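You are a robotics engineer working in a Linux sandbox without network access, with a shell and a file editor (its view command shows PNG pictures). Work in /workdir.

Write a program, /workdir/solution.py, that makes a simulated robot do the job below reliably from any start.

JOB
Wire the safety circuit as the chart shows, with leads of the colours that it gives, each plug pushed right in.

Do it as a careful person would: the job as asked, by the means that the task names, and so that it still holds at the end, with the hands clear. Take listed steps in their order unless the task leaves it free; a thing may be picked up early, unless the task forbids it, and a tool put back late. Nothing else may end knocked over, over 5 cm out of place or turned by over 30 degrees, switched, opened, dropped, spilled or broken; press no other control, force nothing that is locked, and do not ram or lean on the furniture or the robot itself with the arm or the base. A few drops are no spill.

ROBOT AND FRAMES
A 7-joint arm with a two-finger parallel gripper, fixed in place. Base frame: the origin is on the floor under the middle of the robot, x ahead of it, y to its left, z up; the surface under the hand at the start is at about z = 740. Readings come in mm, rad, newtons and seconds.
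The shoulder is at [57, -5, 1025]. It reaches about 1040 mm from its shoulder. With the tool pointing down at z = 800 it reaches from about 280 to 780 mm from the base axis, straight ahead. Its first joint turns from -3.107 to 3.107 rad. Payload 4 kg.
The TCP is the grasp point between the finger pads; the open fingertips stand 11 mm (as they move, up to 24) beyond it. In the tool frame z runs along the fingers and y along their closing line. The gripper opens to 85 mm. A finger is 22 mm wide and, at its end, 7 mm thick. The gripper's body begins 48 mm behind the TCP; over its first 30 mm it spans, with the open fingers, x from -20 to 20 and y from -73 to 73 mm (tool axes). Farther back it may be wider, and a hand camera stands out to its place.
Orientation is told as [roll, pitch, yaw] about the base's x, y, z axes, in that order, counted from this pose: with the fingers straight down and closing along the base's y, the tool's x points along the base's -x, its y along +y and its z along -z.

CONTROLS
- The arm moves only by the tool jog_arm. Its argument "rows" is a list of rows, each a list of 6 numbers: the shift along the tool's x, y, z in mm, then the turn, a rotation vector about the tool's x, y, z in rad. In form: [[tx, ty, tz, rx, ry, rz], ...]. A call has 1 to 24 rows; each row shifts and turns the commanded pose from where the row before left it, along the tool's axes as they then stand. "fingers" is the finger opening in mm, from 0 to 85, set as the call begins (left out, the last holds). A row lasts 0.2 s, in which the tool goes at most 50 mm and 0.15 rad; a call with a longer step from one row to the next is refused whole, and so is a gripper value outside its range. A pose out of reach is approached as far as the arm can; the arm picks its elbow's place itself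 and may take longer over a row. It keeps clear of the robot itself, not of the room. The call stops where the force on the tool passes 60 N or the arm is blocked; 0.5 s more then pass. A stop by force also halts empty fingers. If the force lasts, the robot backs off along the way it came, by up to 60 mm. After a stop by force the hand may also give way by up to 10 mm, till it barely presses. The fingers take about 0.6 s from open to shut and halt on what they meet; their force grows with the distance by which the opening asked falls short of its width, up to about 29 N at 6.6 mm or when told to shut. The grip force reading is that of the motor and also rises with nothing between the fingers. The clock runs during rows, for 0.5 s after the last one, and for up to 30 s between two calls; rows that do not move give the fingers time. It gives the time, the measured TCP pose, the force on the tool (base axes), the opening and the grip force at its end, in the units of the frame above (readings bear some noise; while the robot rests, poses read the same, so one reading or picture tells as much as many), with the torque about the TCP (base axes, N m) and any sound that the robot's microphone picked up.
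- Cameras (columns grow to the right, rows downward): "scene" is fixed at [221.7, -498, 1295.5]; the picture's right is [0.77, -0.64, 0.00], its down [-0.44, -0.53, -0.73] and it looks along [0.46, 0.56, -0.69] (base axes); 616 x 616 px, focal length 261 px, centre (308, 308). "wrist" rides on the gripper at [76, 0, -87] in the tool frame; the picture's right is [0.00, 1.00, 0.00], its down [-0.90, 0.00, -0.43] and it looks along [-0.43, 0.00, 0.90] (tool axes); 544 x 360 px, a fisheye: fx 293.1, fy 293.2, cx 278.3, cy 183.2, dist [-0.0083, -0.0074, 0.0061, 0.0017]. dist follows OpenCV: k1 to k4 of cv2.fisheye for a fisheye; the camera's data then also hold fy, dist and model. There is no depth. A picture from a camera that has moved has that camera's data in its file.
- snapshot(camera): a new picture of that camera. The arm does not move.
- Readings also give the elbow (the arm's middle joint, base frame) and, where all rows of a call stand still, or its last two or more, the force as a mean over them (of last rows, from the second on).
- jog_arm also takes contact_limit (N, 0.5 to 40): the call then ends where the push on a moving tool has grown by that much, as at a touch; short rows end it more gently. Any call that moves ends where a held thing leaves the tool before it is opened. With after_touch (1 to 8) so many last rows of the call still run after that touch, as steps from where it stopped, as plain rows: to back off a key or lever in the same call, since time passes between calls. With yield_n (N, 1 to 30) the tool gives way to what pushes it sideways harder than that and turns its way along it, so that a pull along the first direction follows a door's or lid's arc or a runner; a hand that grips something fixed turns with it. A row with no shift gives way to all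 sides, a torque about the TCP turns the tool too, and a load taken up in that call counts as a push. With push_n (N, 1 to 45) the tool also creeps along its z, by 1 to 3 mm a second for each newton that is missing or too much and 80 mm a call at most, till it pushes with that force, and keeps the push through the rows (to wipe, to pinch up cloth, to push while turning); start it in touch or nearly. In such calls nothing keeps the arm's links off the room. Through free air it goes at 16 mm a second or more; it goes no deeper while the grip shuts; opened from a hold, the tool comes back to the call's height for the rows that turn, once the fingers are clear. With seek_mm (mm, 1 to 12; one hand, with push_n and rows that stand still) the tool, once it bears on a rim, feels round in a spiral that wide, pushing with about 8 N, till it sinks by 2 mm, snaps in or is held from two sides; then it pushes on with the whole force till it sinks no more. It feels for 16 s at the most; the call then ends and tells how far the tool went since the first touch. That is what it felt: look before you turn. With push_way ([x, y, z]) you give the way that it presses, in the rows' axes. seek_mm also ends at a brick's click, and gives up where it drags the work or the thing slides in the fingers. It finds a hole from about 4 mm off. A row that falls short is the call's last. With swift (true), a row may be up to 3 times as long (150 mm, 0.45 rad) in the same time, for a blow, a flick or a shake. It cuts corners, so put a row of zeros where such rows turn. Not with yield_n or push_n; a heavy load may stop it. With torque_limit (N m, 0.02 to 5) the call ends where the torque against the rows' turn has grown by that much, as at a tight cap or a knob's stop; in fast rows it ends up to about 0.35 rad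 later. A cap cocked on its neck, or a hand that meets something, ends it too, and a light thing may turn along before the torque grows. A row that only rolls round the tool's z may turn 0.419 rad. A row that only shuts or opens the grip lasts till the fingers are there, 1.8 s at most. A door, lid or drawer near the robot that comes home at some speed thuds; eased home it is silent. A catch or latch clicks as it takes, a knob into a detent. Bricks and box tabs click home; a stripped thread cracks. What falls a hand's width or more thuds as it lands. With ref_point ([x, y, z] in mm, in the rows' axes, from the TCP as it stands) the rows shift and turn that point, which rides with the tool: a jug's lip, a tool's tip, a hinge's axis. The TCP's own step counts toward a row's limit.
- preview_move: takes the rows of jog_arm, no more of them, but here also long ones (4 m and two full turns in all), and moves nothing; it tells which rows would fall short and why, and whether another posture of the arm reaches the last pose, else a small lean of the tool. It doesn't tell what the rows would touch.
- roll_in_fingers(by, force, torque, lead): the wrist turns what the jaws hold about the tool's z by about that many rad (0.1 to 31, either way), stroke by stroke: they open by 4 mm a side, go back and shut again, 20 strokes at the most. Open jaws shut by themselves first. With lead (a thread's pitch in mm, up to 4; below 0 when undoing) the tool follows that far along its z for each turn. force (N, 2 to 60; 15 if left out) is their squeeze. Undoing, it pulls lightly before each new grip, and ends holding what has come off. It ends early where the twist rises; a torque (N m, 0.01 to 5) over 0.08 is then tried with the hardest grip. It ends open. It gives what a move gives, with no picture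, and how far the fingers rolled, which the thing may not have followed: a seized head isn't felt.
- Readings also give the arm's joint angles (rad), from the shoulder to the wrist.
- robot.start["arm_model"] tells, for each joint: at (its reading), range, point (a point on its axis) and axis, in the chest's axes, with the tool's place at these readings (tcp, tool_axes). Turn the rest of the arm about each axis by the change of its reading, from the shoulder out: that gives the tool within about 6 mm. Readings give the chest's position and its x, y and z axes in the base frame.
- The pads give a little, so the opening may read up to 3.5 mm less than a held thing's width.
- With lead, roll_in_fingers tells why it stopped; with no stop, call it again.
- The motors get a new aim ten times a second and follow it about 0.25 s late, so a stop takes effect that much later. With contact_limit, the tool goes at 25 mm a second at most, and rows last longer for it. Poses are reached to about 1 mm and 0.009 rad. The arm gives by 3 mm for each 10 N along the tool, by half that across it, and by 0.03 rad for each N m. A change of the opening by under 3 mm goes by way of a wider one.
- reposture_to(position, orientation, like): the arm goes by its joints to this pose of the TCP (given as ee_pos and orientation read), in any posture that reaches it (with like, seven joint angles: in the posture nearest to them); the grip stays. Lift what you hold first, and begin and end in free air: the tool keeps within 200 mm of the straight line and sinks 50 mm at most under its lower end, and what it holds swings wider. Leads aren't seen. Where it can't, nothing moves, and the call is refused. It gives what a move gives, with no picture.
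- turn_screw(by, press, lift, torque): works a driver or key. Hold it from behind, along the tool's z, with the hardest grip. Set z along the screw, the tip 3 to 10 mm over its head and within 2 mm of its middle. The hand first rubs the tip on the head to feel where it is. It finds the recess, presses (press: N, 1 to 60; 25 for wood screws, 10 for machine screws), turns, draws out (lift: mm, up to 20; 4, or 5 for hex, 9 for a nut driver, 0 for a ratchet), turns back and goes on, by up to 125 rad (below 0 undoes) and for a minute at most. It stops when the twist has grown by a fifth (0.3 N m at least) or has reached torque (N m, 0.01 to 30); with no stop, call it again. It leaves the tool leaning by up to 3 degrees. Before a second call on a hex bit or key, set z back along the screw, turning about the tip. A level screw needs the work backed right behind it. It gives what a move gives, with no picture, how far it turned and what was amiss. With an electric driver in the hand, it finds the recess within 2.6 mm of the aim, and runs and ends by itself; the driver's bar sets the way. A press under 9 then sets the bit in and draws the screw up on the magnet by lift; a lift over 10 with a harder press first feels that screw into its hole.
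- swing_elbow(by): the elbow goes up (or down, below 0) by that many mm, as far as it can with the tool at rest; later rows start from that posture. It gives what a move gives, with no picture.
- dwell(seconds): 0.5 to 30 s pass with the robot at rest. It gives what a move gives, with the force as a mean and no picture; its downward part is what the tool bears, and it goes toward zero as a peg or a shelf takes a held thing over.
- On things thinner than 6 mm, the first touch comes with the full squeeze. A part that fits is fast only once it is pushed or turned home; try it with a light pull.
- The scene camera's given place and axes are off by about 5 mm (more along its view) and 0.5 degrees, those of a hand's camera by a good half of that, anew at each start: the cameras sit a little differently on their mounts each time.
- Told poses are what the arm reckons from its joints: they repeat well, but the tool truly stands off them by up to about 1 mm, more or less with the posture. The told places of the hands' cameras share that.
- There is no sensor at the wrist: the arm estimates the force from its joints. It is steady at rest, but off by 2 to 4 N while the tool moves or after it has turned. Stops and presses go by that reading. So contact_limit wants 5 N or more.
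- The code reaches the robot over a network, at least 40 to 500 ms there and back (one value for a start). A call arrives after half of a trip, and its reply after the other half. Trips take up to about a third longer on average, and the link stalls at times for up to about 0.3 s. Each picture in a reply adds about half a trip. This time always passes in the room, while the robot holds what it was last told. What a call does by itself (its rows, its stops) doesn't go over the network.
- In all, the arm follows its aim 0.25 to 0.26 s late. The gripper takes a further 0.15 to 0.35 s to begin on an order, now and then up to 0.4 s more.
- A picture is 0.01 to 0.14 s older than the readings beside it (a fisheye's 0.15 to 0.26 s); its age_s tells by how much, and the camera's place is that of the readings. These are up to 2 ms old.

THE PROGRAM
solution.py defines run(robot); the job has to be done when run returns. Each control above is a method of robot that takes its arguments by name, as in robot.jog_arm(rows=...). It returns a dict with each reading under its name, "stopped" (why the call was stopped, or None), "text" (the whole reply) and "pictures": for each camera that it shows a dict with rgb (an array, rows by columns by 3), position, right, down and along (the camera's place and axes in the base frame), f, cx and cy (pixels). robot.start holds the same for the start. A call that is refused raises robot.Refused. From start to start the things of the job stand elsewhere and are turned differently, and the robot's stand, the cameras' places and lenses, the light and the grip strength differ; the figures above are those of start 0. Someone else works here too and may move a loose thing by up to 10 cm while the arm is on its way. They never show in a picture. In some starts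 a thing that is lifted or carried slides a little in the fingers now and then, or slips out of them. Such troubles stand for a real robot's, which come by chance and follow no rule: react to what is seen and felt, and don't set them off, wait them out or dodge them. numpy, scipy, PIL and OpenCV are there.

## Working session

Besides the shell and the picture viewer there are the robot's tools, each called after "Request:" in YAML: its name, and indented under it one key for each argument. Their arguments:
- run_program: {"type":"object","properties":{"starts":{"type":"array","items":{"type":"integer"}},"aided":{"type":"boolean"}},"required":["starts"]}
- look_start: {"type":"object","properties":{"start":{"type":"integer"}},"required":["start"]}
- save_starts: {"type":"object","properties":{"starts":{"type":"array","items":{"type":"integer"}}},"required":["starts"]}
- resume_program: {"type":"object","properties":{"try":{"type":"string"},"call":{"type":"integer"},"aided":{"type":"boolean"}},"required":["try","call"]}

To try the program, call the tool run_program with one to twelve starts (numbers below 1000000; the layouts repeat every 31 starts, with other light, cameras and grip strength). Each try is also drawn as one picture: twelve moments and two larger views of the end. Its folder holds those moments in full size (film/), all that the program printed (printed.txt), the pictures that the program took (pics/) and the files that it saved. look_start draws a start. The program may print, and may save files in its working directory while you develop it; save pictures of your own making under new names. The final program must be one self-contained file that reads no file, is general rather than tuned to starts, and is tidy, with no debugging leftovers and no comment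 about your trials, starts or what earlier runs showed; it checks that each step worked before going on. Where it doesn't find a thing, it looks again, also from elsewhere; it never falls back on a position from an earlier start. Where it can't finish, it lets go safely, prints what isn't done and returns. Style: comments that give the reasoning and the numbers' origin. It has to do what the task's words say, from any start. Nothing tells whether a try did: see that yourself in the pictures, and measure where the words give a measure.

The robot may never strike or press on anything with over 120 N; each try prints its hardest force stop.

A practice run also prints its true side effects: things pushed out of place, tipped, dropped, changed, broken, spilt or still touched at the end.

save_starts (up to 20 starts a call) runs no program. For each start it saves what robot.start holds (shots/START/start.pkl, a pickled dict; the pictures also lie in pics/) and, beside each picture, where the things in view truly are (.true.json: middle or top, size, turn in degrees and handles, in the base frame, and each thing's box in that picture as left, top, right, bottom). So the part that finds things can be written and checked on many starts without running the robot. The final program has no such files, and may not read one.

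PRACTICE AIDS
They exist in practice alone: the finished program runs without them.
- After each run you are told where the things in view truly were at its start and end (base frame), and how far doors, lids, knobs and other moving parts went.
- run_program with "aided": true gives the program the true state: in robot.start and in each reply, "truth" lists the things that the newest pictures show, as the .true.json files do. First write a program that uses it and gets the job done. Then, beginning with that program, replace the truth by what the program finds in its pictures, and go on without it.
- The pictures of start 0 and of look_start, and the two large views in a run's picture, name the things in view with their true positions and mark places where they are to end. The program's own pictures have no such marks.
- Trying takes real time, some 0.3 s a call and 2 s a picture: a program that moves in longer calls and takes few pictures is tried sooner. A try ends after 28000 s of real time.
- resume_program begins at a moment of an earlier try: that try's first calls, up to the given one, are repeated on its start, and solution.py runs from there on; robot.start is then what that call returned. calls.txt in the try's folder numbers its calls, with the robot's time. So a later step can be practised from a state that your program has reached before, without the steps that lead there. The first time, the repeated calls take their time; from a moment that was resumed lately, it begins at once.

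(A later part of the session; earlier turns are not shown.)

View /workdir/v/a.png

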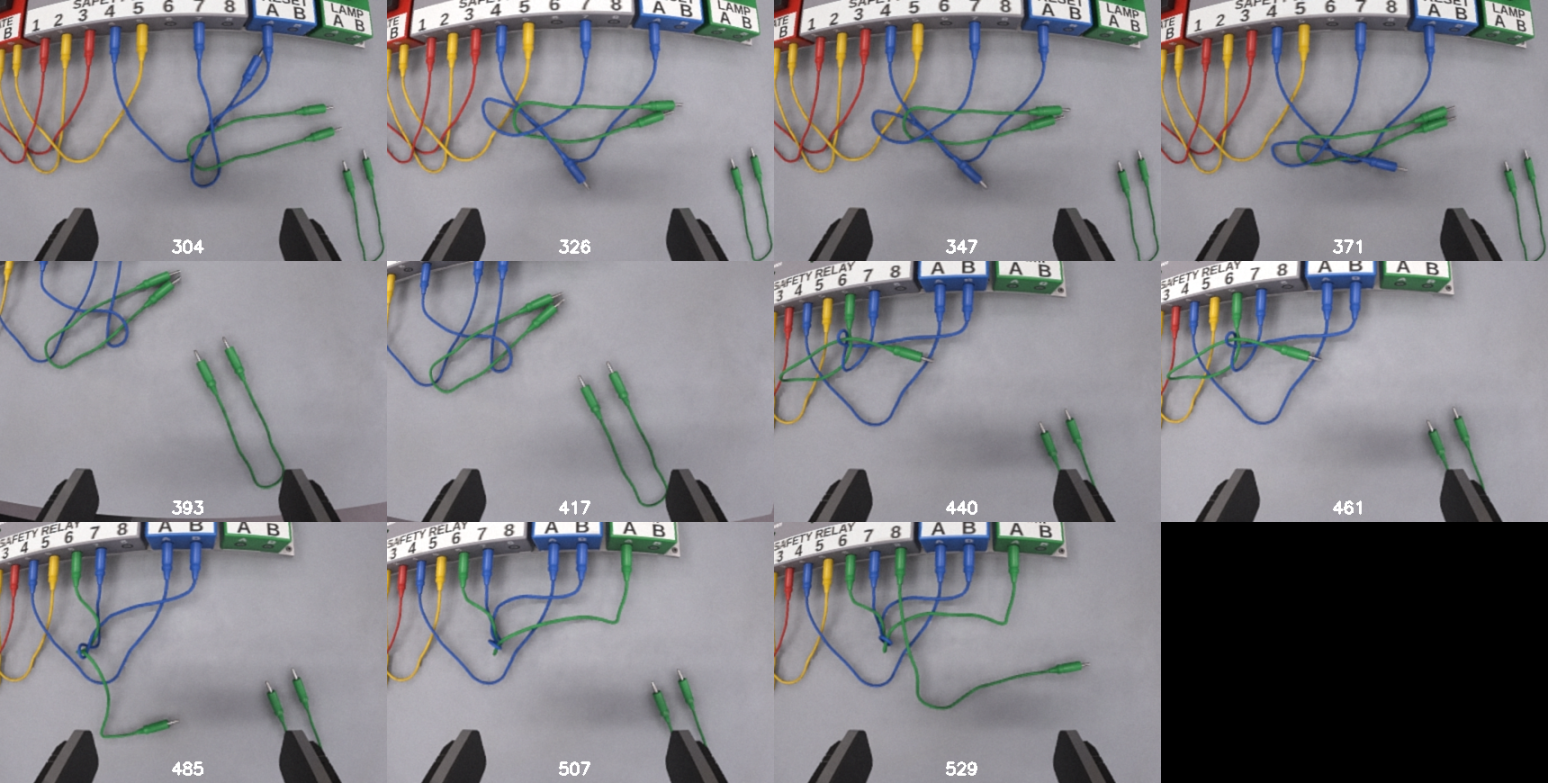

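```bash
cd /workdir && wc -l src/* && cat src/p6_job.py
```

```text
   27 src/hook.py
  184 src/p1_base.py
  118 src/p2_arm.py
  189 src/p3_board.py
  409 src/p4_leads.py
  168 src/p5_grasp.py
  599 src/p6_job.py
 1694 total
# ---------------------------------------------------------------- the job

class Wiring:
    """Does the job, and knows at any time how far it has got."""

    LEANS = (0.08, 0.16, 0.24, 0.32, 0.4, 0.48)
    REST = np.array([430.0, 0.0, TABLE + 330]), hand_axes(0, 0)     # high over the open table
    CARRY_HEIGHT = 70.0     # of a held plug: over the seated ones and the modules
    OPEN_TABLE = -235.0     # from the board; the loops of made wires end at about -195
    SNAG = 9                # N: more than the force reading's error, less than unplugs a lead
    STAND_OFF = 14.0        # of a held pin from the board, where the camera still sees it
    RIGHT_IN = 1.5          # how far out a plug may seem in a picture when it is home
    MOST_STEPS = 30         # for one colour, which takes four if all goes well

    def __init__(self, robot):
        self.arm = Arm(robot)
        self.board = None
        self.leads = {}
        self.steps = Counter()
        self.visited = []       # where plugs lay when the hand went for them
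        self.pinched = []       # where it went for cables

    @property
    def seated(self):
        return [plug for leads in self.leads.values() for plug in leads.seated]

    @property
    def loose(self):
        return [plug for leads in self.leads.values() for plug in leads.loose]

    # ---- moving and looking

    def travel(self, position, axes, **options):
        """Move through free air, over the top of the board where that is in the way."""
        arm, poses = self.arm, [(position, axes)]
        high = [-np.inf, -np.inf, TABLE + 165]
        yaws = bearing(arm.axes[:, 0]), bearing(axes[:, 0])
        if np.ptp(yaws) > 3:    # the shorter way round would run the last joint into its limit
            self.travel(np.maximum(arm.position, high), hand_axes(np.mean(yaws), 0))
        if self.board:
            shift = position - arm.position
            turn = Rotation.from_matrix(arm.axes.T @ axes).as_rotvec()
            room = [clearance(self.board, self.seated, arm.position + share * shift,
                              arm.axes @ Rotation.from_rotvec(share * turn).as_matrix(), gap)
                    for share in np.linspace(0, 1, 30)
                    for gap in (arm.gap, options.get("fingers", arm.gap))]
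            if min(room) < 12:
                poses[:0] = [(np.maximum(arm.position, high), arm.axes),
                             (np.maximum(position, high), axes)]
        if not arm.follow(poses, wait=1, **options):
            raise Setback("the hand was stopped on its way")

    def view(self, eye, yaw, lean):
        """Take a picture with the camera as near to eye as reach and room allow."""
        axes = hand_axes(yaw, lean)
        position = self.arm.within_reach(eye - axes @ self.arm.camera, axes)
        while self.board and clearance(self.board, self.seated, position, axes, OPEN) < 15:
            position += 5 * UP
        self.travel(position, axes, fingers=OPEN)
        return self.arm.look()

    def views_of(self, point, yaw):
        """Near pictures of something that lies along yaw: from either side, then from above."""
        if not can_face(point, yaw):
            yaw += np.pi
        aside = heading(yaw + np.pi / 2)
        aside *= np.copysign(1, aside @ (self.arm.position - point))
        # Near the robot, the hand stands more upright, to keep the wrist away from the shoulder.
        upright = np.interp(np.hypot(*point[:2]), [360, 470], [0.25, 0])
        eye = point + 185 * (UP + upright * heading(yaw))
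        return [self.view(eye + shift * aside, yaw, 0.25 - upright) for shift in (115, -115, 0)]

    # ---- getting to know the place

    def locate_board(self):
        # With the camera on the board's side, the last joint works in the middle of its range.
        # The half turn to there has to go the way that unwinds it.
        self.arm.move(self.arm.position, hand_axes(np.copysign(np.pi / 2, self.arm.joints[6]), 0))
        for x, y in ((600, 40), (520, -120), (520, 200), (700, 40)):
            first = self.view(np.array([x, y, TABLE + 420.0]), 0, LOOK_DOWN)
            self.board = board = find_board(first, TABLE)
            if board is None:
                continue
            # Views from different sides tell the camera's error apart from the board's place.
            views = ((-90, 200, 0, 0.6), (-110, 60, 0.8, 0.45), (-90, 0, 0, 0.6),
                     (-110, -60, -0.8, 0.45), (-90, -200, 0, 0.6))
            shots = [self.view(board.point(inward, left, 180), board.yaw + yaw, lean)
                     for inward, left, yaw, lean in views]
            fit = calibrate([first] + shots, board)
            if fit:
                self.board, self.arm.mount_error = fit
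                dbg('CAL', [float(v) for v in (*self.board.origin, self.board.yaw, *self.arm.mount_error)])
                return
        raise GiveUp("the board was not found")

    def learn_wires(self):
        board = self.board
        for inward, left in itertools.product((30, -20), (0, -110, 110)):
            shot = self.view(board.point(inward, left, 400), board.yaw, 0.82)
            if wires := read_chart(shot, board.table):
                break
        else:
            raise GiveUp("the chart could not be read")
        dbg('CHART', wires)
        shot = self.view(board.point(-130, 0, 440), board.yaw, 0.3)
        for colour in COLOURS:
            own = [(a, b) for each, a, b in wires if each == colour]
            if own:
                glimpsed = find_plugs(shot, board, colour, [])
                self.leads[colour] = Leads(colour, own, glimpsed[:2 * len(own)])

    def survey(self, leads):
        """Find all plugs of a colour in one picture, and which of them are joined."""
        board, known, complete = self.board, leads.plugs, 0
        # Shift inward, to the left and up, and turn, from the view that should do.
        for *shift, yaw in ((0, 0, 0, 0), (30, 50, 40, 0), (-50, -50, 40, 0), (-30, 0, 0, 1.2),
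                            (-30, 0, 0, -1.2), (0, 170, 90, 0), (0, -170, 90, 0), (-130, 0, 90, 0)):
            spots = [plug.middle for plug in known] or board.sockets[np.ravel(leads.wires)]
            inward, left, _ = board.local(np.array(spots)).T
            # Leads reach about 200 back from their plugs.
            over = [inward.max() - 95, (left.min() + left.max()) / 2, 350]
            eye = board.point(*np.add(over, shift))
            # High up and far to the side, the arm would come near the scene camera's stand.
            eye[1] = np.clip(eye[1], -360, 360)
            shot = self.view(eye, board.yaw + yaw, 0.25)
            for plug in leads.seated:
                rear = plug.at(range(4, 26, 3))
                gone = sample(shot.coloured, shot.project(rear)).mean() < 0.4
                if gone and shot.shows_plainly(rear):
                    plug.socket, plug.home = None, False
            found = leads.seated + find_plugs(shot, board, leads.colour, self.seated)
            if len(found) >= leads.count:
                leads.update(found[:leads.count], shot, board)
                known, complete = leads.plugs, complete + 1
                if leads.certainty > 8 or complete == 3:
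                    return
            else:
                known = leads.plugs + found
        if not complete:
            raise Setback(f"not all {leads.colour} plugs were found")

    def measure(self, plug):
        """Refine a loose plug's pose and support from three near views, and return them."""
        board = self.board
        shots = self.views_of(plug.middle, plug.yaw)
        for shot in reversed(shots):
            found = find_plugs(shot, board, plug.colour, self.seated)
            seen = min(found, key=plug.distance, default=None)
            if seen and seen.distance(plug) < 17:
                break
        else:
            plug.support = 0.0
            return shots
        # One picture leaves open whether it lies flat on the table or hangs on something.
        ray = (shot.origin - seen.middle) / (shot.origin - seen.middle)[2]
        guesses = [Plug(plug.colour, seen.middle + (z - seen.middle[2]) * ray, seen.yaw, climb)
                   for z in board.table + np.arange(PLUG_RADIUS, 50, 3)
                   for climb in np.arange(-6, 7) / 8]
        fits = [fit_plug(shots, guess, lying_on(board.table))
                for guess in (seen, likeliest(shots, guesses))]
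        fit = max(fits, key=lambda each: each.support)
        dbg('MEASURE', plug.colour, fit.at(29.5), np.degrees(fit.yaw), np.degrees(fit.climb), 'support', fit.support, 'moved', fit.distance(plug))
        plug.support = fit.support
        if fit.support > 0.45:
            plug.take_pose(fit)
            # From above, a plug that hangs in a socket looks like one on the table.
            misses = np.linalg.norm(board.sockets + 10 * board.inward - plug.at(PIN_END), axis=1)
            if misses.min() < 8:
                plug.socket = int(misses.argmin())
        return shots

    def inspect(self, plugs, tolerance):
        """See whether these plugs, which are close together, are in their sockets and right in."""
        board = self.board
        left = SOCKET_LEFT[[plug.socket for plug in plugs]].mean()
        outs = dict.fromkeys(plugs)
        for shift in (0, 50, -50):
            shot = self.view(board.point(-35, left + shift, 205), board.yaw, 0.25)
            outs = {plug: protrusion(shot, board, plug.colour, plug.socket) if out is None else out
                    for plug, out in outs.items()}
            if None not in outs.values():
                break
        for plug, out in outs.items():
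            if out is None:
                plug.socket, plug.home = None, False
            else:
                plug.take_pose(seated_plug(board, plug.colour, plug.socket, out))
                plug.home = out < tolerance

    # ---- gripping and letting go

    def least_lean(self, socket):
        """Leaning the fingers ahead draws the wrist back, which far sockets call for."""
        for lean in self.LEANS:
            axes = hand_axes(self.board.yaw, lean)
            position = self.board.sockets[socket] - 19 * self.board.inward - 20 * axes[:, 2]
            if self.arm.spare_reach(position, axes) > 25:
                break
        return lean

    def plan_grasp(self, shots, centre, yaw, radius, leans):
        """A grasp from above that the arm can reach and has room for, or None."""
        middle, opening, crowding = place_fingers(shots, centre, yaw, radius)
        # A cable is so thin that the fingertips have to go right down to the table.
        floor = self.board.table + (0.8 if radius > CABLE_RADIUS else -1.0)
        for roll, lean in itertools.product((0, 0.1, -0.1), leans):
            axes = hand_axes(yaw, lean, roll)
            position = over_floor(middle, axes, opening, floor)
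            reach = min(self.arm.spare_reach(position + above * UP, axes) for above in (0, 50))
            if (can_face(centre, yaw) and reach > 0
                    and clearance(self.board, self.seated, position, axes, opening) > 2):
                return Grasp(position, axes, opening, crowding)
        return None

    def close_on(self, grasp, radius):
        arm = self.arm
        self.travel(grasp.position + 55 * UP, grasp.axes, fingers=float(grasp.opening))
        arm.settle(grasp.position + 15 * UP, grasp.axes, step=20, contact_limit=self.SNAG)
        if not arm.move(grasp.position, grasp.axes, step=5, contact_limit=8):
            dbg('TOUCH', arm.position - grasp.position)
            if arm.position[2] > grasp.position[2] + 4:
                raise Setback("a finger came down on something")
        elif arm.position[2] > grasp.position[2] + 0.6:
            arm.move(grasp.position, grasp.axes)
        arm.set_fingers(0)
        dbg('CLOSED', arm.position - grasp.position, 'gap', arm.gap, 'F', arm.force)
        if not self.holds(radius):
            raise Setback("the fingers did not shut on what they went for")

    def holds(self, radius):
        """The pads give by about 0.6."""
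        return abs(self.arm.gap + 0.6 - 2 * radius) < 1.5

    def let_go(self):
        """Open just enough, for neighbours may be near, and rise clear of everything."""
        arm = self.arm
        arm.set_fingers(min(arm.gap + 10, OPEN))
        rise = self.board.table + MODULE_HEIGHT + FINGER_TIP + 16 - arm.position[2]
        if rise > 0:
            arm.move(arm.position + rise * UP, step=20)

    def visits(self, plug, within):
        """How often the hand has gone for a plug about here."""
        return sum(plug.distance(earlier) < within for earlier in self.visited)

    def take(self, plug, least_lean=0.0):
        """Grip a plug by its barrel. Returns the hold, or None if other things are in the way."""
        arm = self.arm
        shots = self.measure(plug) if plug.socket is None else []
        if plug.socket is not None:
            return self.unplug(plug)
        # What has once left the plug where it was is not tried twice in a row.
        again = self.visits(plug, 5) % 2
        self.visited.append(Plug(plug.colour, plug.middle, plug.yaw))
        if not plug.support and not again:
            raise Setback("the plug is no longer where it was seen")
        # Held level later on, a plug that points up now leaves the fingers with less lean.
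        least_lean += plug.climb - 0.06
        leans = [lean for lean in self.LEANS if lean > least_lean] or self.LEANS[::-1]
        # Beyond 28 the fingers would meet the module before the plug is home.
        grasps = {along: self.plan_grasp(shots, plug.at(along), plug.yaw, PLUG_RADIUS, leans)
                  for along in range(18, 29, 2) if plug.support > 0.45}
        costs = {along: grasp.crowding + abs(along - 24)
                 for along, grasp in grasps.items() if grasp}
        grasp = grasps[min(costs, key=costs.get)] if costs else None
        dbg('GRASP', grasp and (min(costs, key=costs.get), 'opening', round(float(grasp.opening), 1), 'crowding', round(float(grasp.crowding)), 'lean', np.round(grasp.axes[2, :2], 2).tolist()))
        # 20 square mm are 5 mm of a cable.
        if grasp is None or (grasp.crowding > 20) != again:
            return None
        self.close_on(grasp, PLUG_RADIUS)
        hold = Hold(plug, arm.position, arm.axes)
        # Lifted straight up, the pin would take along a cable that lies across it.
        if place_fingers(shots, plug.at(PIN_END - 11), plug.yaw, PLUG_RADIUS)[2] > 5:
            dbg('UNHOOK')
            back = arm.position - 22 * heading(plug.yaw) + 3 * UP
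            arm.move(back, step=11, contact_limit=self.SNAG)
        return hold

    def unplug(self, plug):
        """Grip a plug that is in a socket, and draw it out."""
        arm, axes = self.arm, hand_axes(self.board.yaw, self.least_lean(plug.socket))
< truncated lines 291-301 >
...):
            raise Setback("the plug did not come out")
        plug.take_pose(hold.plug_pose(arm.position, arm.axes))
        return hold

    def back_off(self, hold):
        """Draw the held plug straight back until its pin is clear of the board."""
        arm, board = self.arm, self.board
        inward = board.local(hold.plug_pose(arm.position, arm.axes).at(PIN_END))[0]
        if inward > -10:
            arm.move(arm.position - (inward + self.STAND_OFF) * board.inward, step=4)

    # ---- making room

    def free_spot(self, plug):
        """A place on the open table for a plug's middle, near its lead and clear of the others."""
        board = self.board
        near = np.clip(board.local((plug.middle + plug.twin.middle) / 2)[1], -380, 380)
        spots = np.array([board.point(self.OPEN_TABLE - back, near + shift, PLUG_RADIUS + 1)
                          for back in (0, 20) for shift in range(-100, 101, 10)])
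        cost = 0.15 * np.linalg.norm(spots - plug.middle, axis=1)
        for other in self.loose:
            if other is not plug:
                cost += 2 * np.maximum(38 - cKDTree(other.at(range(-20, 90, 5))).query(spots)[0], 0)
            if other is not plug and other.cable is not None:
                cost += np.maximum(20 - cKDTree(other.cable[:32]).query(spots)[0], 0)
        return spots[cost.argmin()]

    def lay_down(self, position, axes, lift):
        """Take what is held back from the board and on to this pose, and let go there.

        The way is low, so that the cable is pushed along and does not fold under.
        """
        arm, board = self.arm, self.board
        raised = arm.position + lift * UP
        back = raised - max(board.local(raised)[0] + 110, 0) * board.inward
        arm.follow([(raised, arm.axes), (back, arm.axes), (position + min(lift, 25) * UP, axes)],
                   step=22, contact_limit=self.SNAG)
        if arm.gap > 1:
            arm.move(np.r_[arm.position[:2], position[2]], step=10, contact_limit=self.SNAG)
        pose = arm.position, arm.axes
        self.let_go()
        return pose

    def put_aside(self, plug, hold, lift):
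        spot = self.free_spot(plug)
        dbg('ASIDE', plug.colour, self.board.local(plug.middle), '->', self.board.local(spot))
        # A plug that sits too steeply in the fingers to be held level lands on one end.
        axes = hand_axes(self.board.yaw, np.clip(hold.lean, -0.2, 0.5))
        spot += abs(axes[2] @ hold.axis) * BARREL_MIDDLE * UP
        plug.take_pose(hold.plug_pose(*self.lay_down(spot - axes @ hold.middle, axes, lift)))

    def pull_clear(self, plug):
        """Pinch a plug's cable where it lies free, and draw the plug out onto the open table."""
        arm, board = self.arm, self.board
        shots = self.views_of(plug.cable[14], bearing(plug.cable[6] - plug.cable[22]))
        options = []
        for index in range(5, 26, 2):
            spine = find_stretch(shots, plug, index, board.table)
            pinched, yaw = spine[1:-1].mean(axis=0), bearing(spine[-1] - spine[0])
            # The fingers pinch a cable as well either way round.
            grasp = self.plan_grasp(shots, pinched, yaw if can_face(pinched, yaw) else yaw + np.pi,
                                    CABLE_RADIUS, (0, *self.LEANS))
            plain = min(sample(np.maximum(shot.cover[plug.colour], shot.hidden),
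                               shot.project(spine)).mean() for shot in shots)
            dbg('   stretch', index, board.local(spine.mean(axis=0)), 'plain', plain, grasp and round(float(grasp.crowding)))
            if grasp and plain > 0.5 and shots[-1].shows_plainly(spine):
                tried = sum(np.linalg.norm((pinched - spot)[:2]) < 15 for spot in self.pinched)
                options.append((grasp.crowding + index + 40 * tried, index, pinched, yaw, grasp))
        if not options:
            raise Setback("neither the plug nor its cable can be gripped")
        _, index, pinched, yaw, grasp = min(options)
        self.pinched.append(pinched)
        behind = CABLE_STEP * index
        goal = self.free_spot(plug) - min(BARREL_MIDDLE + behind, 70) * board.inward
        # A seated twin tethers the cable, which needs some slack to bend.
        for share in np.linspace(1, 0.1, 10):
            shift = share * (goal - pinched) * [1, 1, 0]
            slack = CABLE_LENGTH - behind - np.linalg.norm(pinched + shift - plug.twin.at(0))
            if ((plug.twin.socket is None or slack > 45)
                    and arm.spare_reach(grasp.position + shift, grasp.axes) > 0):
                break
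        turn = np.clip(wrap(board.yaw - yaw), -1.5, 1.5)
        dbg('PULL', plug.colour, index, 'crowding', grasp.crowding, 'shift', shift, 'turn', turn)
        self.close_on(grasp, CABLE_RADIUS)
        spin = Rotation.from_rotvec(turn * UP).as_matrix()
        shift[2] = board.table + 5 - pinched[2]
        self.lay_down(arm.position + shift, spin @ arm.axes, 30)
        laid = pinched + (arm.position - grasp.position) * [1, 1, 0]
        plug.take_pose(Plug(plug.colour, laid + spin @ (plug.middle - pinched), plug.yaw + turn))

    def draw_out(self, plug):
        """Get a plug that cannot be gripped into the open: by its twin or its cable, in turn."""
        twin, visits = plug.twin, self.visits(plug, 25)
        # A seated twin is only taken out again once the cable has been tried twice.
        by_twin = visits % 2 if twin.socket is None else not visits % 3
        way_back = self.board.local(twin.middle)[0] - self.OPEN_TABLE
        if by_twin and way_back > 55 and (hold := self.take(twin)):
            dbg('BYTWIN')
            self.put_aside(twin, hold, 30)
        else:
            self.pull_clear(plug)

    def move_away(self, plug):
        if hold := self.take(plug):
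            self.put_aside(plug, hold, 12)
        else:
            self.draw_out(plug)

    # ---- plugging in

    def pose_before(self, hold, socket):
        """The tool's pose with the held plug before its socket, if it can go on from there."""
        board, mouth = self.board, self.board.sockets[socket]
        home = hold.tool_pose(mouth + (PIN_END - BARREL_END) * board.inward, board.yaw)
        if (hold.lean > 0.7 or self.arm.spare_reach(*home) < 0
                or clearance(board, self.seated, *home, self.arm.gap) < 1):
            raise Setback("the plug cannot be pushed home the way that it is held")
        return hold.tool_pose(mouth - self.STAND_OFF * board.inward, board.yaw)

    def carry(self, hold, socket):
        """Lift the held plug over the seated ones, and bring it down in front of its socket."""
        arm, board = self.arm, self.board
        inward, _, height = board.local(hold.plug_pose(arm.position, arm.axes).middle)
        raised = arm.position + (self.CARRY_HEIGHT - height) * UP
        position, axes = self.pose_before(hold, socket)
        poses = [(raised, arm.axes), (raised - max(inward + 47, 0) * board.inward, arm.axes),
                 (position + (self.CARRY_HEIGHT - SOCKET_HEIGHT) * UP, axes), (position, axes)]
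        arrived = arm.follow(poses, step=22, wait=1, contact_limit=self.SNAG)
        if not self.holds(PLUG_RADIUS):
            raise Setback("the plug slipped on the way")
        if not arrived:
            raise Setback("the plug snagged on the way")

    def insert(self, hold, socket):
        """Feel the pin into the socket and push it home. Returns whether a snap was heard."""
        arm, board = self.arm, self.board
        mouth = board.sockets[socket]

        def tip():
            return hold.plug_pose(arm.position, arm.axes).at(PIN_END)

        def depth():
            return (tip() - mouth) @ board.inward

        def press(point):
            arm.move(*hold.tool_pose(point, board.yaw), step=3, wait=2, pressing=True)

        arm.heard = ""
        # The mouth's chamfer takes a pin that is 2 mm off. The height is the least sure.
        for left, up in ((0, 0), (0, 3), (0, -3), (3, 0), (-3, 0), (0, 6), (0, -6)):
            hold.check(arm.look(), board)
            position, axes = self.pose_before(hold, socket)
            offset = left * board.left + up * UP
            arm.settle(position + offset + (self.STAND_OFF - 5) * board.inward, axes)
            # On the face, these 8 mm only bend the arm, with about 15 N; in the hole they take 5 N.
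            press(mouth + offset + 8 * board.inward)
            dbg('PROBE', left, up, 'tip', tip() - mouth, 'F', arm.force)
            if not self.holds(PLUG_RADIUS):
                return False
            if depth() > 3 and -arm.force @ board.inward < 11:
                break
            arm.move(position + offset, axes, step=5, wait=1)
        else:
            raise Setback("the pin did not find the socket")
        aim = tip() - depth() * board.inward
        # The arm gives by 7 mm under the 15 N that it takes.
        for beyond in (7, 11, 15):
            press(aim + (PIN_END - BARREL_END + beyond) * board.inward)
            dbg('PUSH', beyond, 'tip', tip() - mouth, 'F', arm.force, arm.heard)
            if "snap" in arm.heard or not self.holds(PLUG_RADIUS):
                break
        arm.move(arm.position, arm.axes, pressing=True)
        if "snap" not in arm.heard and depth() < 11:
            raise Setback("the pin did not go in far enough to let go")
        return "snap" in arm.heard

    def plug_in(self, plug, socket):
        arm = self.arm
        dbg('MOVE', plug.colour, self.board.local(plug.middle), '->', socket)
        hold = self.take(plug, self.least_lean(socket))
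        if hold is None:
            self.draw_out(plug)
            return
        try:
            self.carry(hold, socket)
            snapped = self.insert(hold, socket)
        except Setback:
            plug.take_pose(hold.plug_pose(arm.position, arm.axes))
            if arm.gap > 1:
                self.back_off(hold)
                self.put_aside(plug, hold, max(self.board.table + 60 - plug.middle[2], 15))
            raise
        self.let_go()
        plug.take_pose(seated_plug(self.board, plug.colour, socket))
        # Without the snap, the picture alone has to tell.
        self.inspect([plug], self.RIGHT_IN if snapped else self.RIGHT_IN / 2)

    # ---- the order of work

    def under(self, wire, plug):
        """Whether a loose plug lies inside the loop that this wire will make, or too near it.

        The cable leaves the sockets straight, and then curves in to meet itself 200 from the board.
        """
        inward, left, _ = self.board.local(plug.middle)
        ends = SOCKET_LEFT[list(wire)]
        half_width = np.ptp(ends) * np.interp(-inward, [70, 100, 130, 180], [0.48, 0.41, 0.31, 0.1])
        return inward > -205 and abs(left - ends.mean()) < half_width + 24

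    def next_move(self):
        """The plug to handle next and its socket, or None for a socket if it is only in the way.

        Leads that are begun come first, then those whose loops will cover the fewest loose plugs.
        """
        colours = [colour for colour, leads in self.leads.items()
                   if leads.doubts and self.steps[colour] < self.MOST_STEPS]
        plans = {wire: moves for colour in colours
                 for wire, moves in self.leads[colour].plan(self.board).items()}
        loose = {wire: [plug for plug, _ in moves if plug.socket is None]
                 for wire, moves in plans.items()}

        def covered(wire):
            return [plug for other in plans if other != wire
                    for plug in loose[other] if self.under(wire, plug)]

        def cost(wire):
            rescued = sum(plug in covered(other) for other in plans for plug in loose[wire])
            return len(plans[wire]), len(covered(wire)) - 0.2 * rescued

        if not plans:
            return None
        wire = min(plans, key=cost)
        if covered(wire) and len(plans[wire]) == 2:
            return covered(wire)[0], None
        return plans[wire][0]

    def attempt(self, colour, step, *arguments):
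        """Do a step. After a setback, free the hand and return False."""
        try:
            if self.arm.twisted:
                dbg('UNTWIST', self.arm.joints)
                self.travel(*self.REST)
                self.arm.untwist(*self.REST)
            step(*arguments)
            return True
        except Setback as setback:
            dbg('SETBACK', setback)
            print(f"With a {colour} lead, {setback}.")
            self.steps[colour] += 1
            self.let_go()
            return False

    def wire_up(self):
        """Handle one plug after the other, each after a fresh look at the leads of its colour."""
        fresh = {colour for colour, leads in self.leads.items()
                 if not leads.done and self.attempt(colour, self.survey, leads)}
        while move := self.next_move():
            plug, socket = move
            if plug.colour in fresh:
                fresh.clear()
                self.steps[plug.colour] += 1
                if socket is None:
                    self.attempt(plug.colour, self.move_away, plug)
                else:
                    self.attempt(plug.colour, self.plug_in, plug, socket)
            elif self.attempt(plug.colour, self.survey, self.leads[plug.colour]):
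                fresh.add(plug.colour)
            else:
                self.steps[plug.colour] += 5
                if plug.twin.socket is not None:    # which may have dragged it out of sight
                    self.attempt(plug.colour, self.move_away, plug.twin)

    def work(self):
        self.locate_board()
        self.learn_wires()
        for _ in range(3):
            self.wire_up()
            # Later work may have tugged at a plug, so all are looked at again, two by two.
            for first in range(0, len(SOCKET_NAMES), 2):
                if pair := [plug for plug in self.seated if plug.socket in (first, first + 1)]:
                    self.attempt(pair[0].colour, self.inspect, pair, self.RIGHT_IN)
            if all(leads.done for leads in self.leads.values()):
                break

    def missing(self):
        """The wires that are not made, in words."""
        return [f"{colour} from {SOCKET_NAMES[a]} to {SOCKET_NAMES[b]}"
                for colour, leads in self.leads.items()
                for a, b in (leads.plan(self.board) if leads.doubts else leads.wires)]


def run(robot):
    wiring = Wiring(robot)
    try:
        wiring.work()
    except (GiveUp, Setback, robot.Refused) as reason:
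        print(f"Stopped: {reason}.")
    with contextlib.suppress(Setback, robot.Refused):
        if wiring.board:
            wiring.let_go()
        wiring.travel(*wiring.REST)
    if not wiring.leads:
        print("Not done: no wire is made.")
    elif wiring.missing():
        print("Not done:", "; ".join(wiring.missing()))
    else:
        print("All wires are made, and each plug was seen to be right in.")
```

```bash
cd /workdir && cat src/p4_leads.py; cat mk.sh
```

```text
# ---------------------------------------------------------------- plugs and cables

@dataclass(eq=False)
class Plug:
    colour: str
    middle: np.ndarray          # of the barrel
    yaw: float                  # where the pin points
    climb: float = 0.0
    socket: int = None          # the one that it sits in
    home: bool = False          # whether it is pushed right in
    support: float = 0.0        # the share of its outline that the pictures showed
    cable: np.ndarray = None    # points along its cable, from the boot on
    twin: "Plug" = None         # the plug at the cable's other end

    @property
    def axis(self):
        return heading(self.yaw, self.climb)

    def at(self, along):
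        return self.middle + np.multiply.outer(np.asarray(along) - BARREL_MIDDLE, self.axis)

    def take_pose(self, other):
        self.middle, self.yaw, self.climb = other.middle, other.yaw, other.climb
        self.socket, self.home = other.socket, other.home

    def distance(self, other):
        ends = [0, PIN_END]
        return np.linalg.norm(self.at(ends) - other.at(ends), axis=1).mean()


def seated_plug(board, colour, socket, out=0.0):
    middle = board.sockets[socket] - (BARREL_END - BARREL_MIDDLE + out) * board.inward
    return Plug(colour, middle, board.yaw, socket=socket)


def outline(plug, eye):
    """The coloured body's outline seen from eye: points, outward normals and weights.

    The last six points are on the rim of the barrel's front.
    """
    axis, sight = plug.axis, unit(eye - plug.middle)
    side = unit(np.cross(axis, sight))
    # Of each round edge, this half shows farther toward the pin than the edge's middle.
    bulge = np.cross(side, axis) * np.sign((plug.at(BARREL_END) - eye) @ axis)
    rear_bulge = np.cross(side, axis) * np.sign((plug.at(BARREL_START) - eye) @ axis)
    parts, rim = [], []
    for way in (side, -side):
        # The boot's and the barrel's flanks, then the barrel's rear and front rims.
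        parts += [(plug.at(s) + (3.1 + 0.16 * s) * way, way, 1) for s in (2, 4, 6)]
        parts += [(plug.at(s) + PLUG_RADIUS * way, way, 1) for s in (12, 14, *range(19, 42, 3))]
        for t in (5.5, 6.0):
            point = plug.at(BARREL_START) + t * way - np.sqrt(PLUG_RADIUS ** 2 - t * t) * rear_bulge
            parts.append((point, way - axis, 1.5))
        for t in (3.0, 3.8, 4.6):
            point = plug.at(BARREL_END) + t * way + np.sqrt(PLUG_RADIUS ** 2 - t * t) * bulge
            rim.append((point, axis, 1.5))
    return [np.array(column) for column in zip(*parts, *rim)]


def silhouette(plug, eye, rays):
    """For each ray from eye, whether it meets the plug's colour (0 to 1, soft over 1 mm)."""
    axis, start = plug.axis, eye - plug.at(0)
    slope = rays @ axis + 1e-9
    nearest = (start @ axis - slope * (rays @ start)) / (1 - slope ** 2)

    def meets(span, radii):
        along = np.clip(nearest, *span)
        off = start + ((along - start @ axis) / slope)[:, None] * rays - along[:, None] * axis
        return np.clip(0.5 + np.interp(along, span, radii) - np.linalg.norm(off, axis=1), 0, 1)

    # Cable, boot and barrel as they show between the fingers, where colour bleeds into the shade.
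    body = np.max([meets((-30, 0), (CABLE_RADIUS,) * 2), meets((-2.5, BARREL_START), (3.1, 4.7)),
                   meets((BARREL_START - 1.5, BARREL_END - 0.5), (PLUG_RADIUS,) * 2)], axis=0)
    return body * (1 - meets((BARREL_END - 0.5, PIN_END), (2.3, 2.3)) * (slope < 0))


def find_edges(shot, plug, reach):
    """The edges within reach (mm) of a plug's outline: pixels, normals and distinctness."""
    points, outward, _ = outline(plug, shot.origin)
    pixels = shot.project(points)
    normals = unit(shot.project(points + 0.1 * outward) - pixels)
    reach = max(2.0, reach * shot.focal[0] / np.linalg.norm(plug.middle - shot.origin))
    offsets = np.arange(-reach - 3, reach + 3, 0.125)
    places = pixels[:, None] + offsets[:, None] * normals[:, None]
    own = sample(shot.cover[plug.colour], places)
    inside, outside = np.roll(own, 12, axis=1), np.roll(own, -12, axis=1)
    fading = -ndimage.gaussian_filter1d(own, 6, order=1) * 8
    brightening = ndimage.gaussian_filter1d(np.log(sample(shot.value, places) + 10), 6, order=1) * 8
    # Against something of the same colour, only the shading tells where the plug ends.
    strength = (fading + np.abs(brightening) * outside) * (inside > 0.5)
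    if unit(shot.origin - plug.at(BARREL_END)) @ plug.axis > 0.1:
        # The barrel's front shows, and it may be too dark to have a colour.
        strength[-6:] = (fading + brightening)[-6:]
    nearness = (1 - 0.5 * (offsets / reach) ** 2) * (np.abs(offsets) <= reach)
    best = (strength * nearness).argmax(axis=1)
    distinct = np.clip(strength[np.arange(len(best)), best] / 0.15 - 0.2, 0, 1)
    return pixels + offsets[best, None] * normals, normals, distinct * shot.shows(points)


def fit_plug(shots, guess, prior):
    """Lay a plug's outline on the edges in the shots. prior(plug) gives further misfits."""
    def posed(x):
        return Plug(guess.colour, x[:3].copy(), wrap(x[3]), x[4])

    def off_edges(plug):
        for shot, (pixels, normals, distinct) in zip(shots, edges):
            points, _, weights = outline(plug, shot.origin)
            yield np.sum((shot.project(points) - pixels) * normals, axis=1), distinct, weights

    def misfit(x):
        # Edges more than about half a pixel off count less and less: they are something else's.
        parts = [np.sign(off) * np.sqrt(np.log1p((off / 0.6) ** 2)) * distinct * weights
                 for off, distinct, weights in off_edges(posed(x))]
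        return np.concatenate(parts + [prior(posed(x))])

    x = np.r_[guess.middle, guess.yaw, guess.climb]
    for reach in (3.5, 2.0, 1.2):
        edges = [find_edges(shot, posed(x), reach) for shot in shots]
        x = least_squares(misfit, x, x_scale=[1, 1, 1, 0.05, 0.05], max_nfev=12, ftol=1e-3).x
    plug = posed(x)
    plug.support = np.median([np.mean(distinct * (np.abs(off) < 1.2))
                              for off, distinct, _ in off_edges(plug)])
    return plug


def lying_on(table):
    """The prior for a loose plug: likely flat on the table, but maybe on top of something."""
    def prior(plug):
        above = plug.at([BARREL_START, BARREL_END])[:, 2] - table - PLUG_RADIUS
        return np.where(above < 0, 2 * above, 2 * np.sqrt(np.log1p(above ** 2)))
    return prior


def plug_likeness(shot, colour, middles, axes):
    """How well plugs at these places explain the colours in the shot (1 at best)."""
    own = shot.cover[colour]
    own_or_covered = np.maximum(own, 0.75 * np.minimum(shot.coloured, 1))
    sight = unit(middles - shot.origin)
    side = unit(np.cross(axes, sight))
    slant = np.abs(np.sum(axes * sight, axis=1))
    overhang = (PLUG_RADIUS * slant / np.sqrt(1.0001 - slant ** 2))[:, None]

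    def mean(image, alongs, asides, shift=0.0):
        along, aside = np.array(list(itertools.product(alongs, asides)), float).T
        points = (middles[:, None] + (along - BARREL_MIDDLE + shift)[..., None] * axes[:, None]
                  + aside[:, None] * side[:, None])
        return sample(image, shot.project(points)).mean(axis=1)

    barrel = mean(own_or_covered, range(12, 42, 4), (-4.3, 0, 4.3))
    boot = mean(own_or_covered, (-3, 1, 4, 7), (-1, 1))
    flanks = mean(own, range(13, 42, 7), (-9, 9))
    shoulders = mean(own, (1, 5), (-7, 7), -0.5 * overhang)
    ahead = mean(own, (46, 50), (-4, 0, 4), overhang)
    return 2.0 * barrel + 0.6 * boot - 0.5 * flanks - 0.3 * shoulders - 0.5 * ahead - 1.6


def likeliest(shots, guesses):
    middles, axes = np.array([(guess.middle, guess.axis) for guess in guesses]).swapaxes(0, 1)
    likeness = sum(plug_likeness(shot, guesses[0].colour, middles, axes) for shot in shots)
    return guesses[likeness.argmax()]


def protrusion(shot, board, colour, socket):
    """How far a plug of this colour stands out of the socket, or None if there is none in it."""
    home = seated_plug(board, colour, socket)

    def prior(plug):
        return np.r_[(board.local(plug.middle) - board.local(home.middle)) / [10, 1, 0.5],
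                     wrap(plug.yaw - board.yaw) / 0.03, plug.climb / 0.02]

    fits = [fit_plug([shot], seated_plug(board, colour, socket, out), prior) for out in (0, 4, 8)]
    fit = fit_plug([shot], max(fits, key=lambda each: each.support), prior)
    dbg('SEATED', colour, socket, fit.middle - home.middle, [(round(float((home.middle - f.middle)[0]), 1), round(float(f.support), 2)) for f in fits])
    out = (home.middle - fit.middle) @ board.inward
    # With less than 5 of its pin in the socket, a plug would not stay there.
    return out if fit.support > 0.6 and out < PIN_END - BARREL_END - 5 else None


def behind_board(shot, board, points):
    """Whether the board stands at, or in the line of sight to, these points."""
    shares = np.linspace(0, 1, 5)[:, None, None]
    top = board.table + 2 * MODULE_HEIGHT
    along = shares * (top - points[:, 2:]) / (shot.origin[2] - points[:, 2:])
    inward, left, height = np.moveaxis(board.local(points + along * (shot.origin - points)), -1, 0)
    front = np.where(height > MODULE_HEIGHT + 5, 35, -2)
    return np.any((inward > front) & (np.abs(left) < 316), axis=0)


def find_plugs(shot, board, colour, seated):
    """The loose plugs of a colour in a shot, the most convincing first."""
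    own = shot.cover[colour]
    rows, columns = np.nonzero(cv2.blur(own, (3, 3)) > 0.6)
    pixels = np.c_[columns, rows]
    pixels = pixels[shot.rays(pixels)[:, 2] < -0.6]
    spots = np.unique(np.round(shot.on_level(pixels, board.table + PLUG_RADIUS) / 2) * 2, axis=0)
    spots[:, 2] = board.table + PLUG_RADIUS
    spots = spots[~behind_board(shot, board, spots)]
    for plug in seated:
        image = shot.on_level(shot.project(plug.at(range(0, 50, 3))), board.table + PLUG_RADIUS)
        spots = spots[cKDTree(image).query(spots)[0] > 9]
    # A barrel is wider than a cable and narrower than a bin.
    ring = np.array([heading(angle) for angle in np.linspace(0, 2 * np.pi, 36, endpoint=False)])
    inner = sample(np.minimum(shot.coloured, 1), shot.project(spots[:, None] + 4.3 * ring[::3]))
    outer = sample(own, shot.project(spots[:, None] + 22 * ring[::2]))
    spots = spots[(inner.mean(axis=1) > 0.8) & (outer.mean(axis=1) < 0.6)]
    middles, axes = np.repeat(spots, len(ring), axis=0), np.tile(ring, (len(spots), 1))
    likeness = plug_likeness(shot, colour, middles, axes)
    plugs = []
    for _ in range(12):
        if likeness.max(initial=0) < 0.3:
            break
        best = likeness.argmax()
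        guess = Plug(colour, middles[best], bearing(axes[best]))
        plug = fit_plug([shot], guess, lying_on(board.table))
        spent = (np.linalg.norm(middles - guess.middle, axis=1) < 8) & (axes @ guess.axis > 0.8)
        if plug.support + likeness[best] > 0.95:
            if shot.shows_plainly(plug.at(range(0, 50, 5))):
                plugs.append((plug.support + likeness[best], plug))
            body = cKDTree(plug.at(range(4, 41, 2)))
            for along in (-12, 0, 12):
                spent |= body.query(middles + along * axes)[0] < 9
        likeness[spent] = 0
    dbg('   found', colour, [(round(float(sc), 2), np.round(p.middle).tolist(), round(float(np.degrees(p.yaw)))) for sc, p in plugs])
    return [plug for _, plug in sorted(plugs, key=lambda scored: -scored[0])]


def first_few(places, few):
    """Marks the first few of the places in each cell of a unit grid."""
    cells = np.round(places) @ 1e3 ** np.arange(places.shape[1])
    order = np.argsort(cells, kind="stable")
    marks = np.ones(len(cells), bool)
    marks[order[few:]] = cells[order[few:]] != cells[order[:-few]]
    return marks


def trace_cable(shot, board, start, ends):
    """Follow the cable from a plug, by a beam search over smooth curves on its colour.

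    Returns the cheapest curve as (cost, points) for each plug in ends that one of the right length
    reaches, and the cheapest first half of a cable.
    """
    step, beam = CABLE_STEP, 1500
    turns = np.radians([-40, -26, -15, -8, -3, 0, 3, 8, 15, 26, 40])
    own = cv2.GaussianBlur(shot.cover[start.colour], (0, 0), 0.7)
    # Being thin, a cable shows paler than a plug. How pale is seen just behind the boots.
    stubs = shot.project([plug.at([-15, -20, -25]) for plug in (start, *ends)])
    own = np.minimum(own / max(np.median(sample(cv2.dilate(own, np.ones((5, 5))), stubs)), 0.5), 1)
    # Under another cable, behind the fingers or outside the picture, it may or may not be there.
    unknown = 0.55
    maybe = np.maximum(np.minimum(cv2.GaussianBlur(shot.coloured, (0, 0), 0.7), 1), shot.hidden)
    toll = (1 - np.maximum(own, unknown * maybe)) ** 2
    for plug in (start, *ends):
        if plug.socket is None:
            first, last = np.round(shot.project(plug.at([15, 38]))).astype(int).tolist()
            width = 2 * PLUG_RADIUS * shot.focal[0] / np.linalg.norm(plug.middle - shot.origin)
            cv2.line(toll, first, last, (1 - unknown) ** 2, max(1, int(width)))

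    def height(travelled):
        """From a raised plug the cable sinks to the table within about 130 mm."""
        floor = board.table + CABLE_RADIUS + 1
        return floor + (start.at(0)[2] - floor) * (1 + np.cos(min(travelled / 130, 1) * np.pi)) / 2

    def curve(index):
        points = []
        for places, parents in reversed(history):
            points.append(places[index])
            index = parents[index]
        return np.array(points[::-1])

    places, headings, costs = start.at([0]), np.array([start.yaw + np.pi]), np.zeros(1)
    history, arrivals, first_half = [(places, [0])], {}, None
    for travelled in np.arange(step, CABLE_LENGTH + 45, step):
        parents = np.repeat(np.arange(len(costs)), len(turns))
        headings = (headings[:, None] + turns).ravel()
        places = places[parents] + step * np.c_[np.cos(headings), np.sin(headings), 0 * headings]
        places[:, 2] = height(travelled)
        inward, left, _ = board.local(places).T
        costs = ((costs[:, None] + 3 * turns ** 2).ravel()
                 + 3 * sample(toll, shot.project(places), (1 - unknown) ** 2)
                 + 3 * ((inward > 0) & (np.abs(left) < BOARD_HALF_WIDTH)))
        # The beam is kept wide: one curve for each pose, and only so many for each neighbourhood.
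        keep = np.argsort(costs)
        keep = keep[first_few(np.c_[places[keep, :2] / 1.5, wrap(headings[keep]) / 0.12], 1)]
        keep = keep[first_few(places[keep, :2] / 10, 16)][:beam]
        places, headings, costs = places[keep], headings[keep], costs[keep]
        history.append((places, parents[keep]))
        if first_half is None and travelled > CABLE_LENGTH / 2:
            first_half = curve(0)
        for end in ends if travelled > CABLE_LENGTH - 45 else ():
            boot = shot.on_level(shot.project(end.at(0)), height(travelled))
            miss = np.linalg.norm(places - boot, axis=1)
            total = (costs + (miss / 4) ** 2 + 2 * wrap(headings - end.yaw) ** 2
                     + ((travelled - CABLE_LENGTH) / 12) ** 2 + 1e3 * (miss > 8))
            if total.min() < arrivals.get(end, [1e3])[0]:
                arrivals[end] = total.min(), curve(total.argmin())
    return arrivals, first_half


def find_stretch(shots, plug, index, table):
    """A stretch of a plug's traced cable, toward the plug, shifted to where near shots show it."""
    spine = plug.cable[index - 3:index + 4][::-1] * [1, 1, 0] + table * UP
    aside = unit(np.cross(UP, spine[-1] - spine[0]))
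    # Much higher than its boot, a cable of this colour would be another lead's.
    heights = np.arange(CABLE_RADIUS, max(plug.at(0)[2] - table, 0) + 8)
    shifts = grid(0, aside, np.arange(-8, 8.1, 0.5), UP, heights).reshape(-1, 1, 3)
    score = sum(sample(cv2.GaussianBlur(shot.cover[plug.colour], (0, 0), 2),
                       shot.project(spine + shifts)) for shot in shots).mean(axis=1)
    return spine + shifts[np.argmax(score - 0.03 * np.linalg.norm(shifts[:, 0], axis=1))]


def pairings(indices):
    """All ways to join the indices in twos."""
    if not indices:
        return [frozenset()]
    first, *others = indices
    return [rest | {frozenset((first, other))} for other in others
            for rest in pairings([index for index in others if index != other])]


class Leads:
    """The leads of one colour: where their plugs are, and which two belong together."""

    def __init__(self, colour, wires, glimpsed):
        self.colour, self.wires, self.plugs = colour, wires, glimpsed
        self.count = 2 * len(wires)
        self.doubts = None      # for each pairing, the evidence against it

    @property
    def seated(self):
        return [plug for plug in self.plugs if plug.socket is not None]

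    @property
    def loose(self):
        return [plug for plug in self.plugs if plug.socket is None]

    @property
    def done(self):
        return sum(plug.home for plug in self.plugs) == self.count

    @property
    def certainty(self):
        return min(sorted(self.doubts.values())[1:], default=np.inf)

    def _earlier_doubt(self, plugs, pairing):
        """What speaks against a pairing, apart from the newest picture."""
        if self.doubts is None:
            # Leads are laid out folded, so that their plugs are likely side by side.
            return sum(min(max(plugs[a].distance(plugs[b]) - 45, 0) / 5, 10) for a, b in pairing)

        def doubt(order):
            """Plugs look alike: each is likely the one seen nearest to its place before."""
            moved = sum(3 * np.log1p((new.distance(self.plugs[old]) / 8) ** 2)
                        for new, old in zip(plugs, order))
            earlier = frozenset(frozenset(order[i] for i in pair) for pair in pairing)
            return moved + min(self.doubts[earlier], 30)

        return min(map(doubt, itertools.permutations(range(self.count))))

    def update(self, plugs, shot, board):
        """Take over a full set of plugs and weigh the cables between them in the shot."""
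        traces = [trace_cable(shot, board, plug, [other for other in plugs if other is not plug])
                  for plug in plugs]

        def link(a, b):
            arrivals, first_half = traces[a]
            cost, points = arrivals.get(plugs[b], (np.inf, None))
            return (cost, points) if cost < 70 else (70, first_half)

        doubts = {pairing: self._earlier_doubt(plugs, pairing)
                  + sum(min(link(a, b)[0], link(b, a)[0]) for a, b in pairing)
                  for pairing in pairings(range(self.count))}
        best = min(doubts, key=doubts.get)
        self.doubts = {pairing: doubt - doubts[best] for pairing, doubt in doubts.items()}
        self.plugs = plugs
        for a, b in best:
            plugs[a].cable, plugs[b].cable = link(a, b)[1], link(b, a)[1]
            plugs[a].twin, plugs[b].twin = plugs[b], plugs[a]
        dbg('PAIR', self.colour, [(p.socket, np.round(p.middle[:2]).tolist(), round(float(np.degrees(p.yaw)))) for p in plugs], [([(a, b, round(float(min(link(a, b)[0], link(b, a)[0])))) for a, b in k], round(float(v), 1)) for k, v in self.doubts.items()])

    def plan(self, board):
        """For each wire that is not made yet, the (plug, socket) moves that make it, in order."""
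        def effort(left, right, wire):
            total = 0.0
            for plug, socket in zip((left, right), wire):
                # Only clear evidence is a reason to pull a plug out again.
                total += 50 * (plug.socket not in (None, socket))
                total += (np.linalg.norm(plug.middle - board.sockets[socket]) / 150) ** 2
            # Seen from the plug for the left socket, an untwisted lead bends to the left.
            bend = np.unwrap(bearing(np.diff(left.cable, axis=0).T))
            return total + 2 * (bend[-1] < bend[0])

        options = []
        for order in itertools.permutations(range(self.count)):
            pairs = list(zip(order[::2], order[1::2]))
            leads = [(self.plugs[a], self.plugs[b]) for a, b in pairs]
            cost = sum(effort(*lead, wire) for lead, wire in zip(leads, self.wires))
            options.append((cost + 5 * self.doubts[frozenset(map(frozenset, pairs))], leads))
        plans = {}
        for lead, wire in zip(min(options, key=lambda option: option[0])[1], self.wires):
            moves = [(plug, socket) for plug, socket in zip(lead, wire)
                     if plug.socket != socket or not plug.home]
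            # The plug that is ahead in the way of travel goes first, so that the two never cross.
            travel = sum((board.sockets[socket] - plug.middle) @ board.left
                         for plug, socket in moves)
            if moves:
                plans[wire] = moves if travel > 0 else moves[::-1]
        return plans


#!/bin/bash
# ./mk.sh [final] ; EXTRA=file appends a test run()
if [ "$1" = final ]; then cat src/p*.py | grep -v '^\s*dbg(' > solution.py; else cat src/p*.py $EXTRA src/hook.py > solution.py; fi
python -m py_compile solution.py && wc -l solution.py
```

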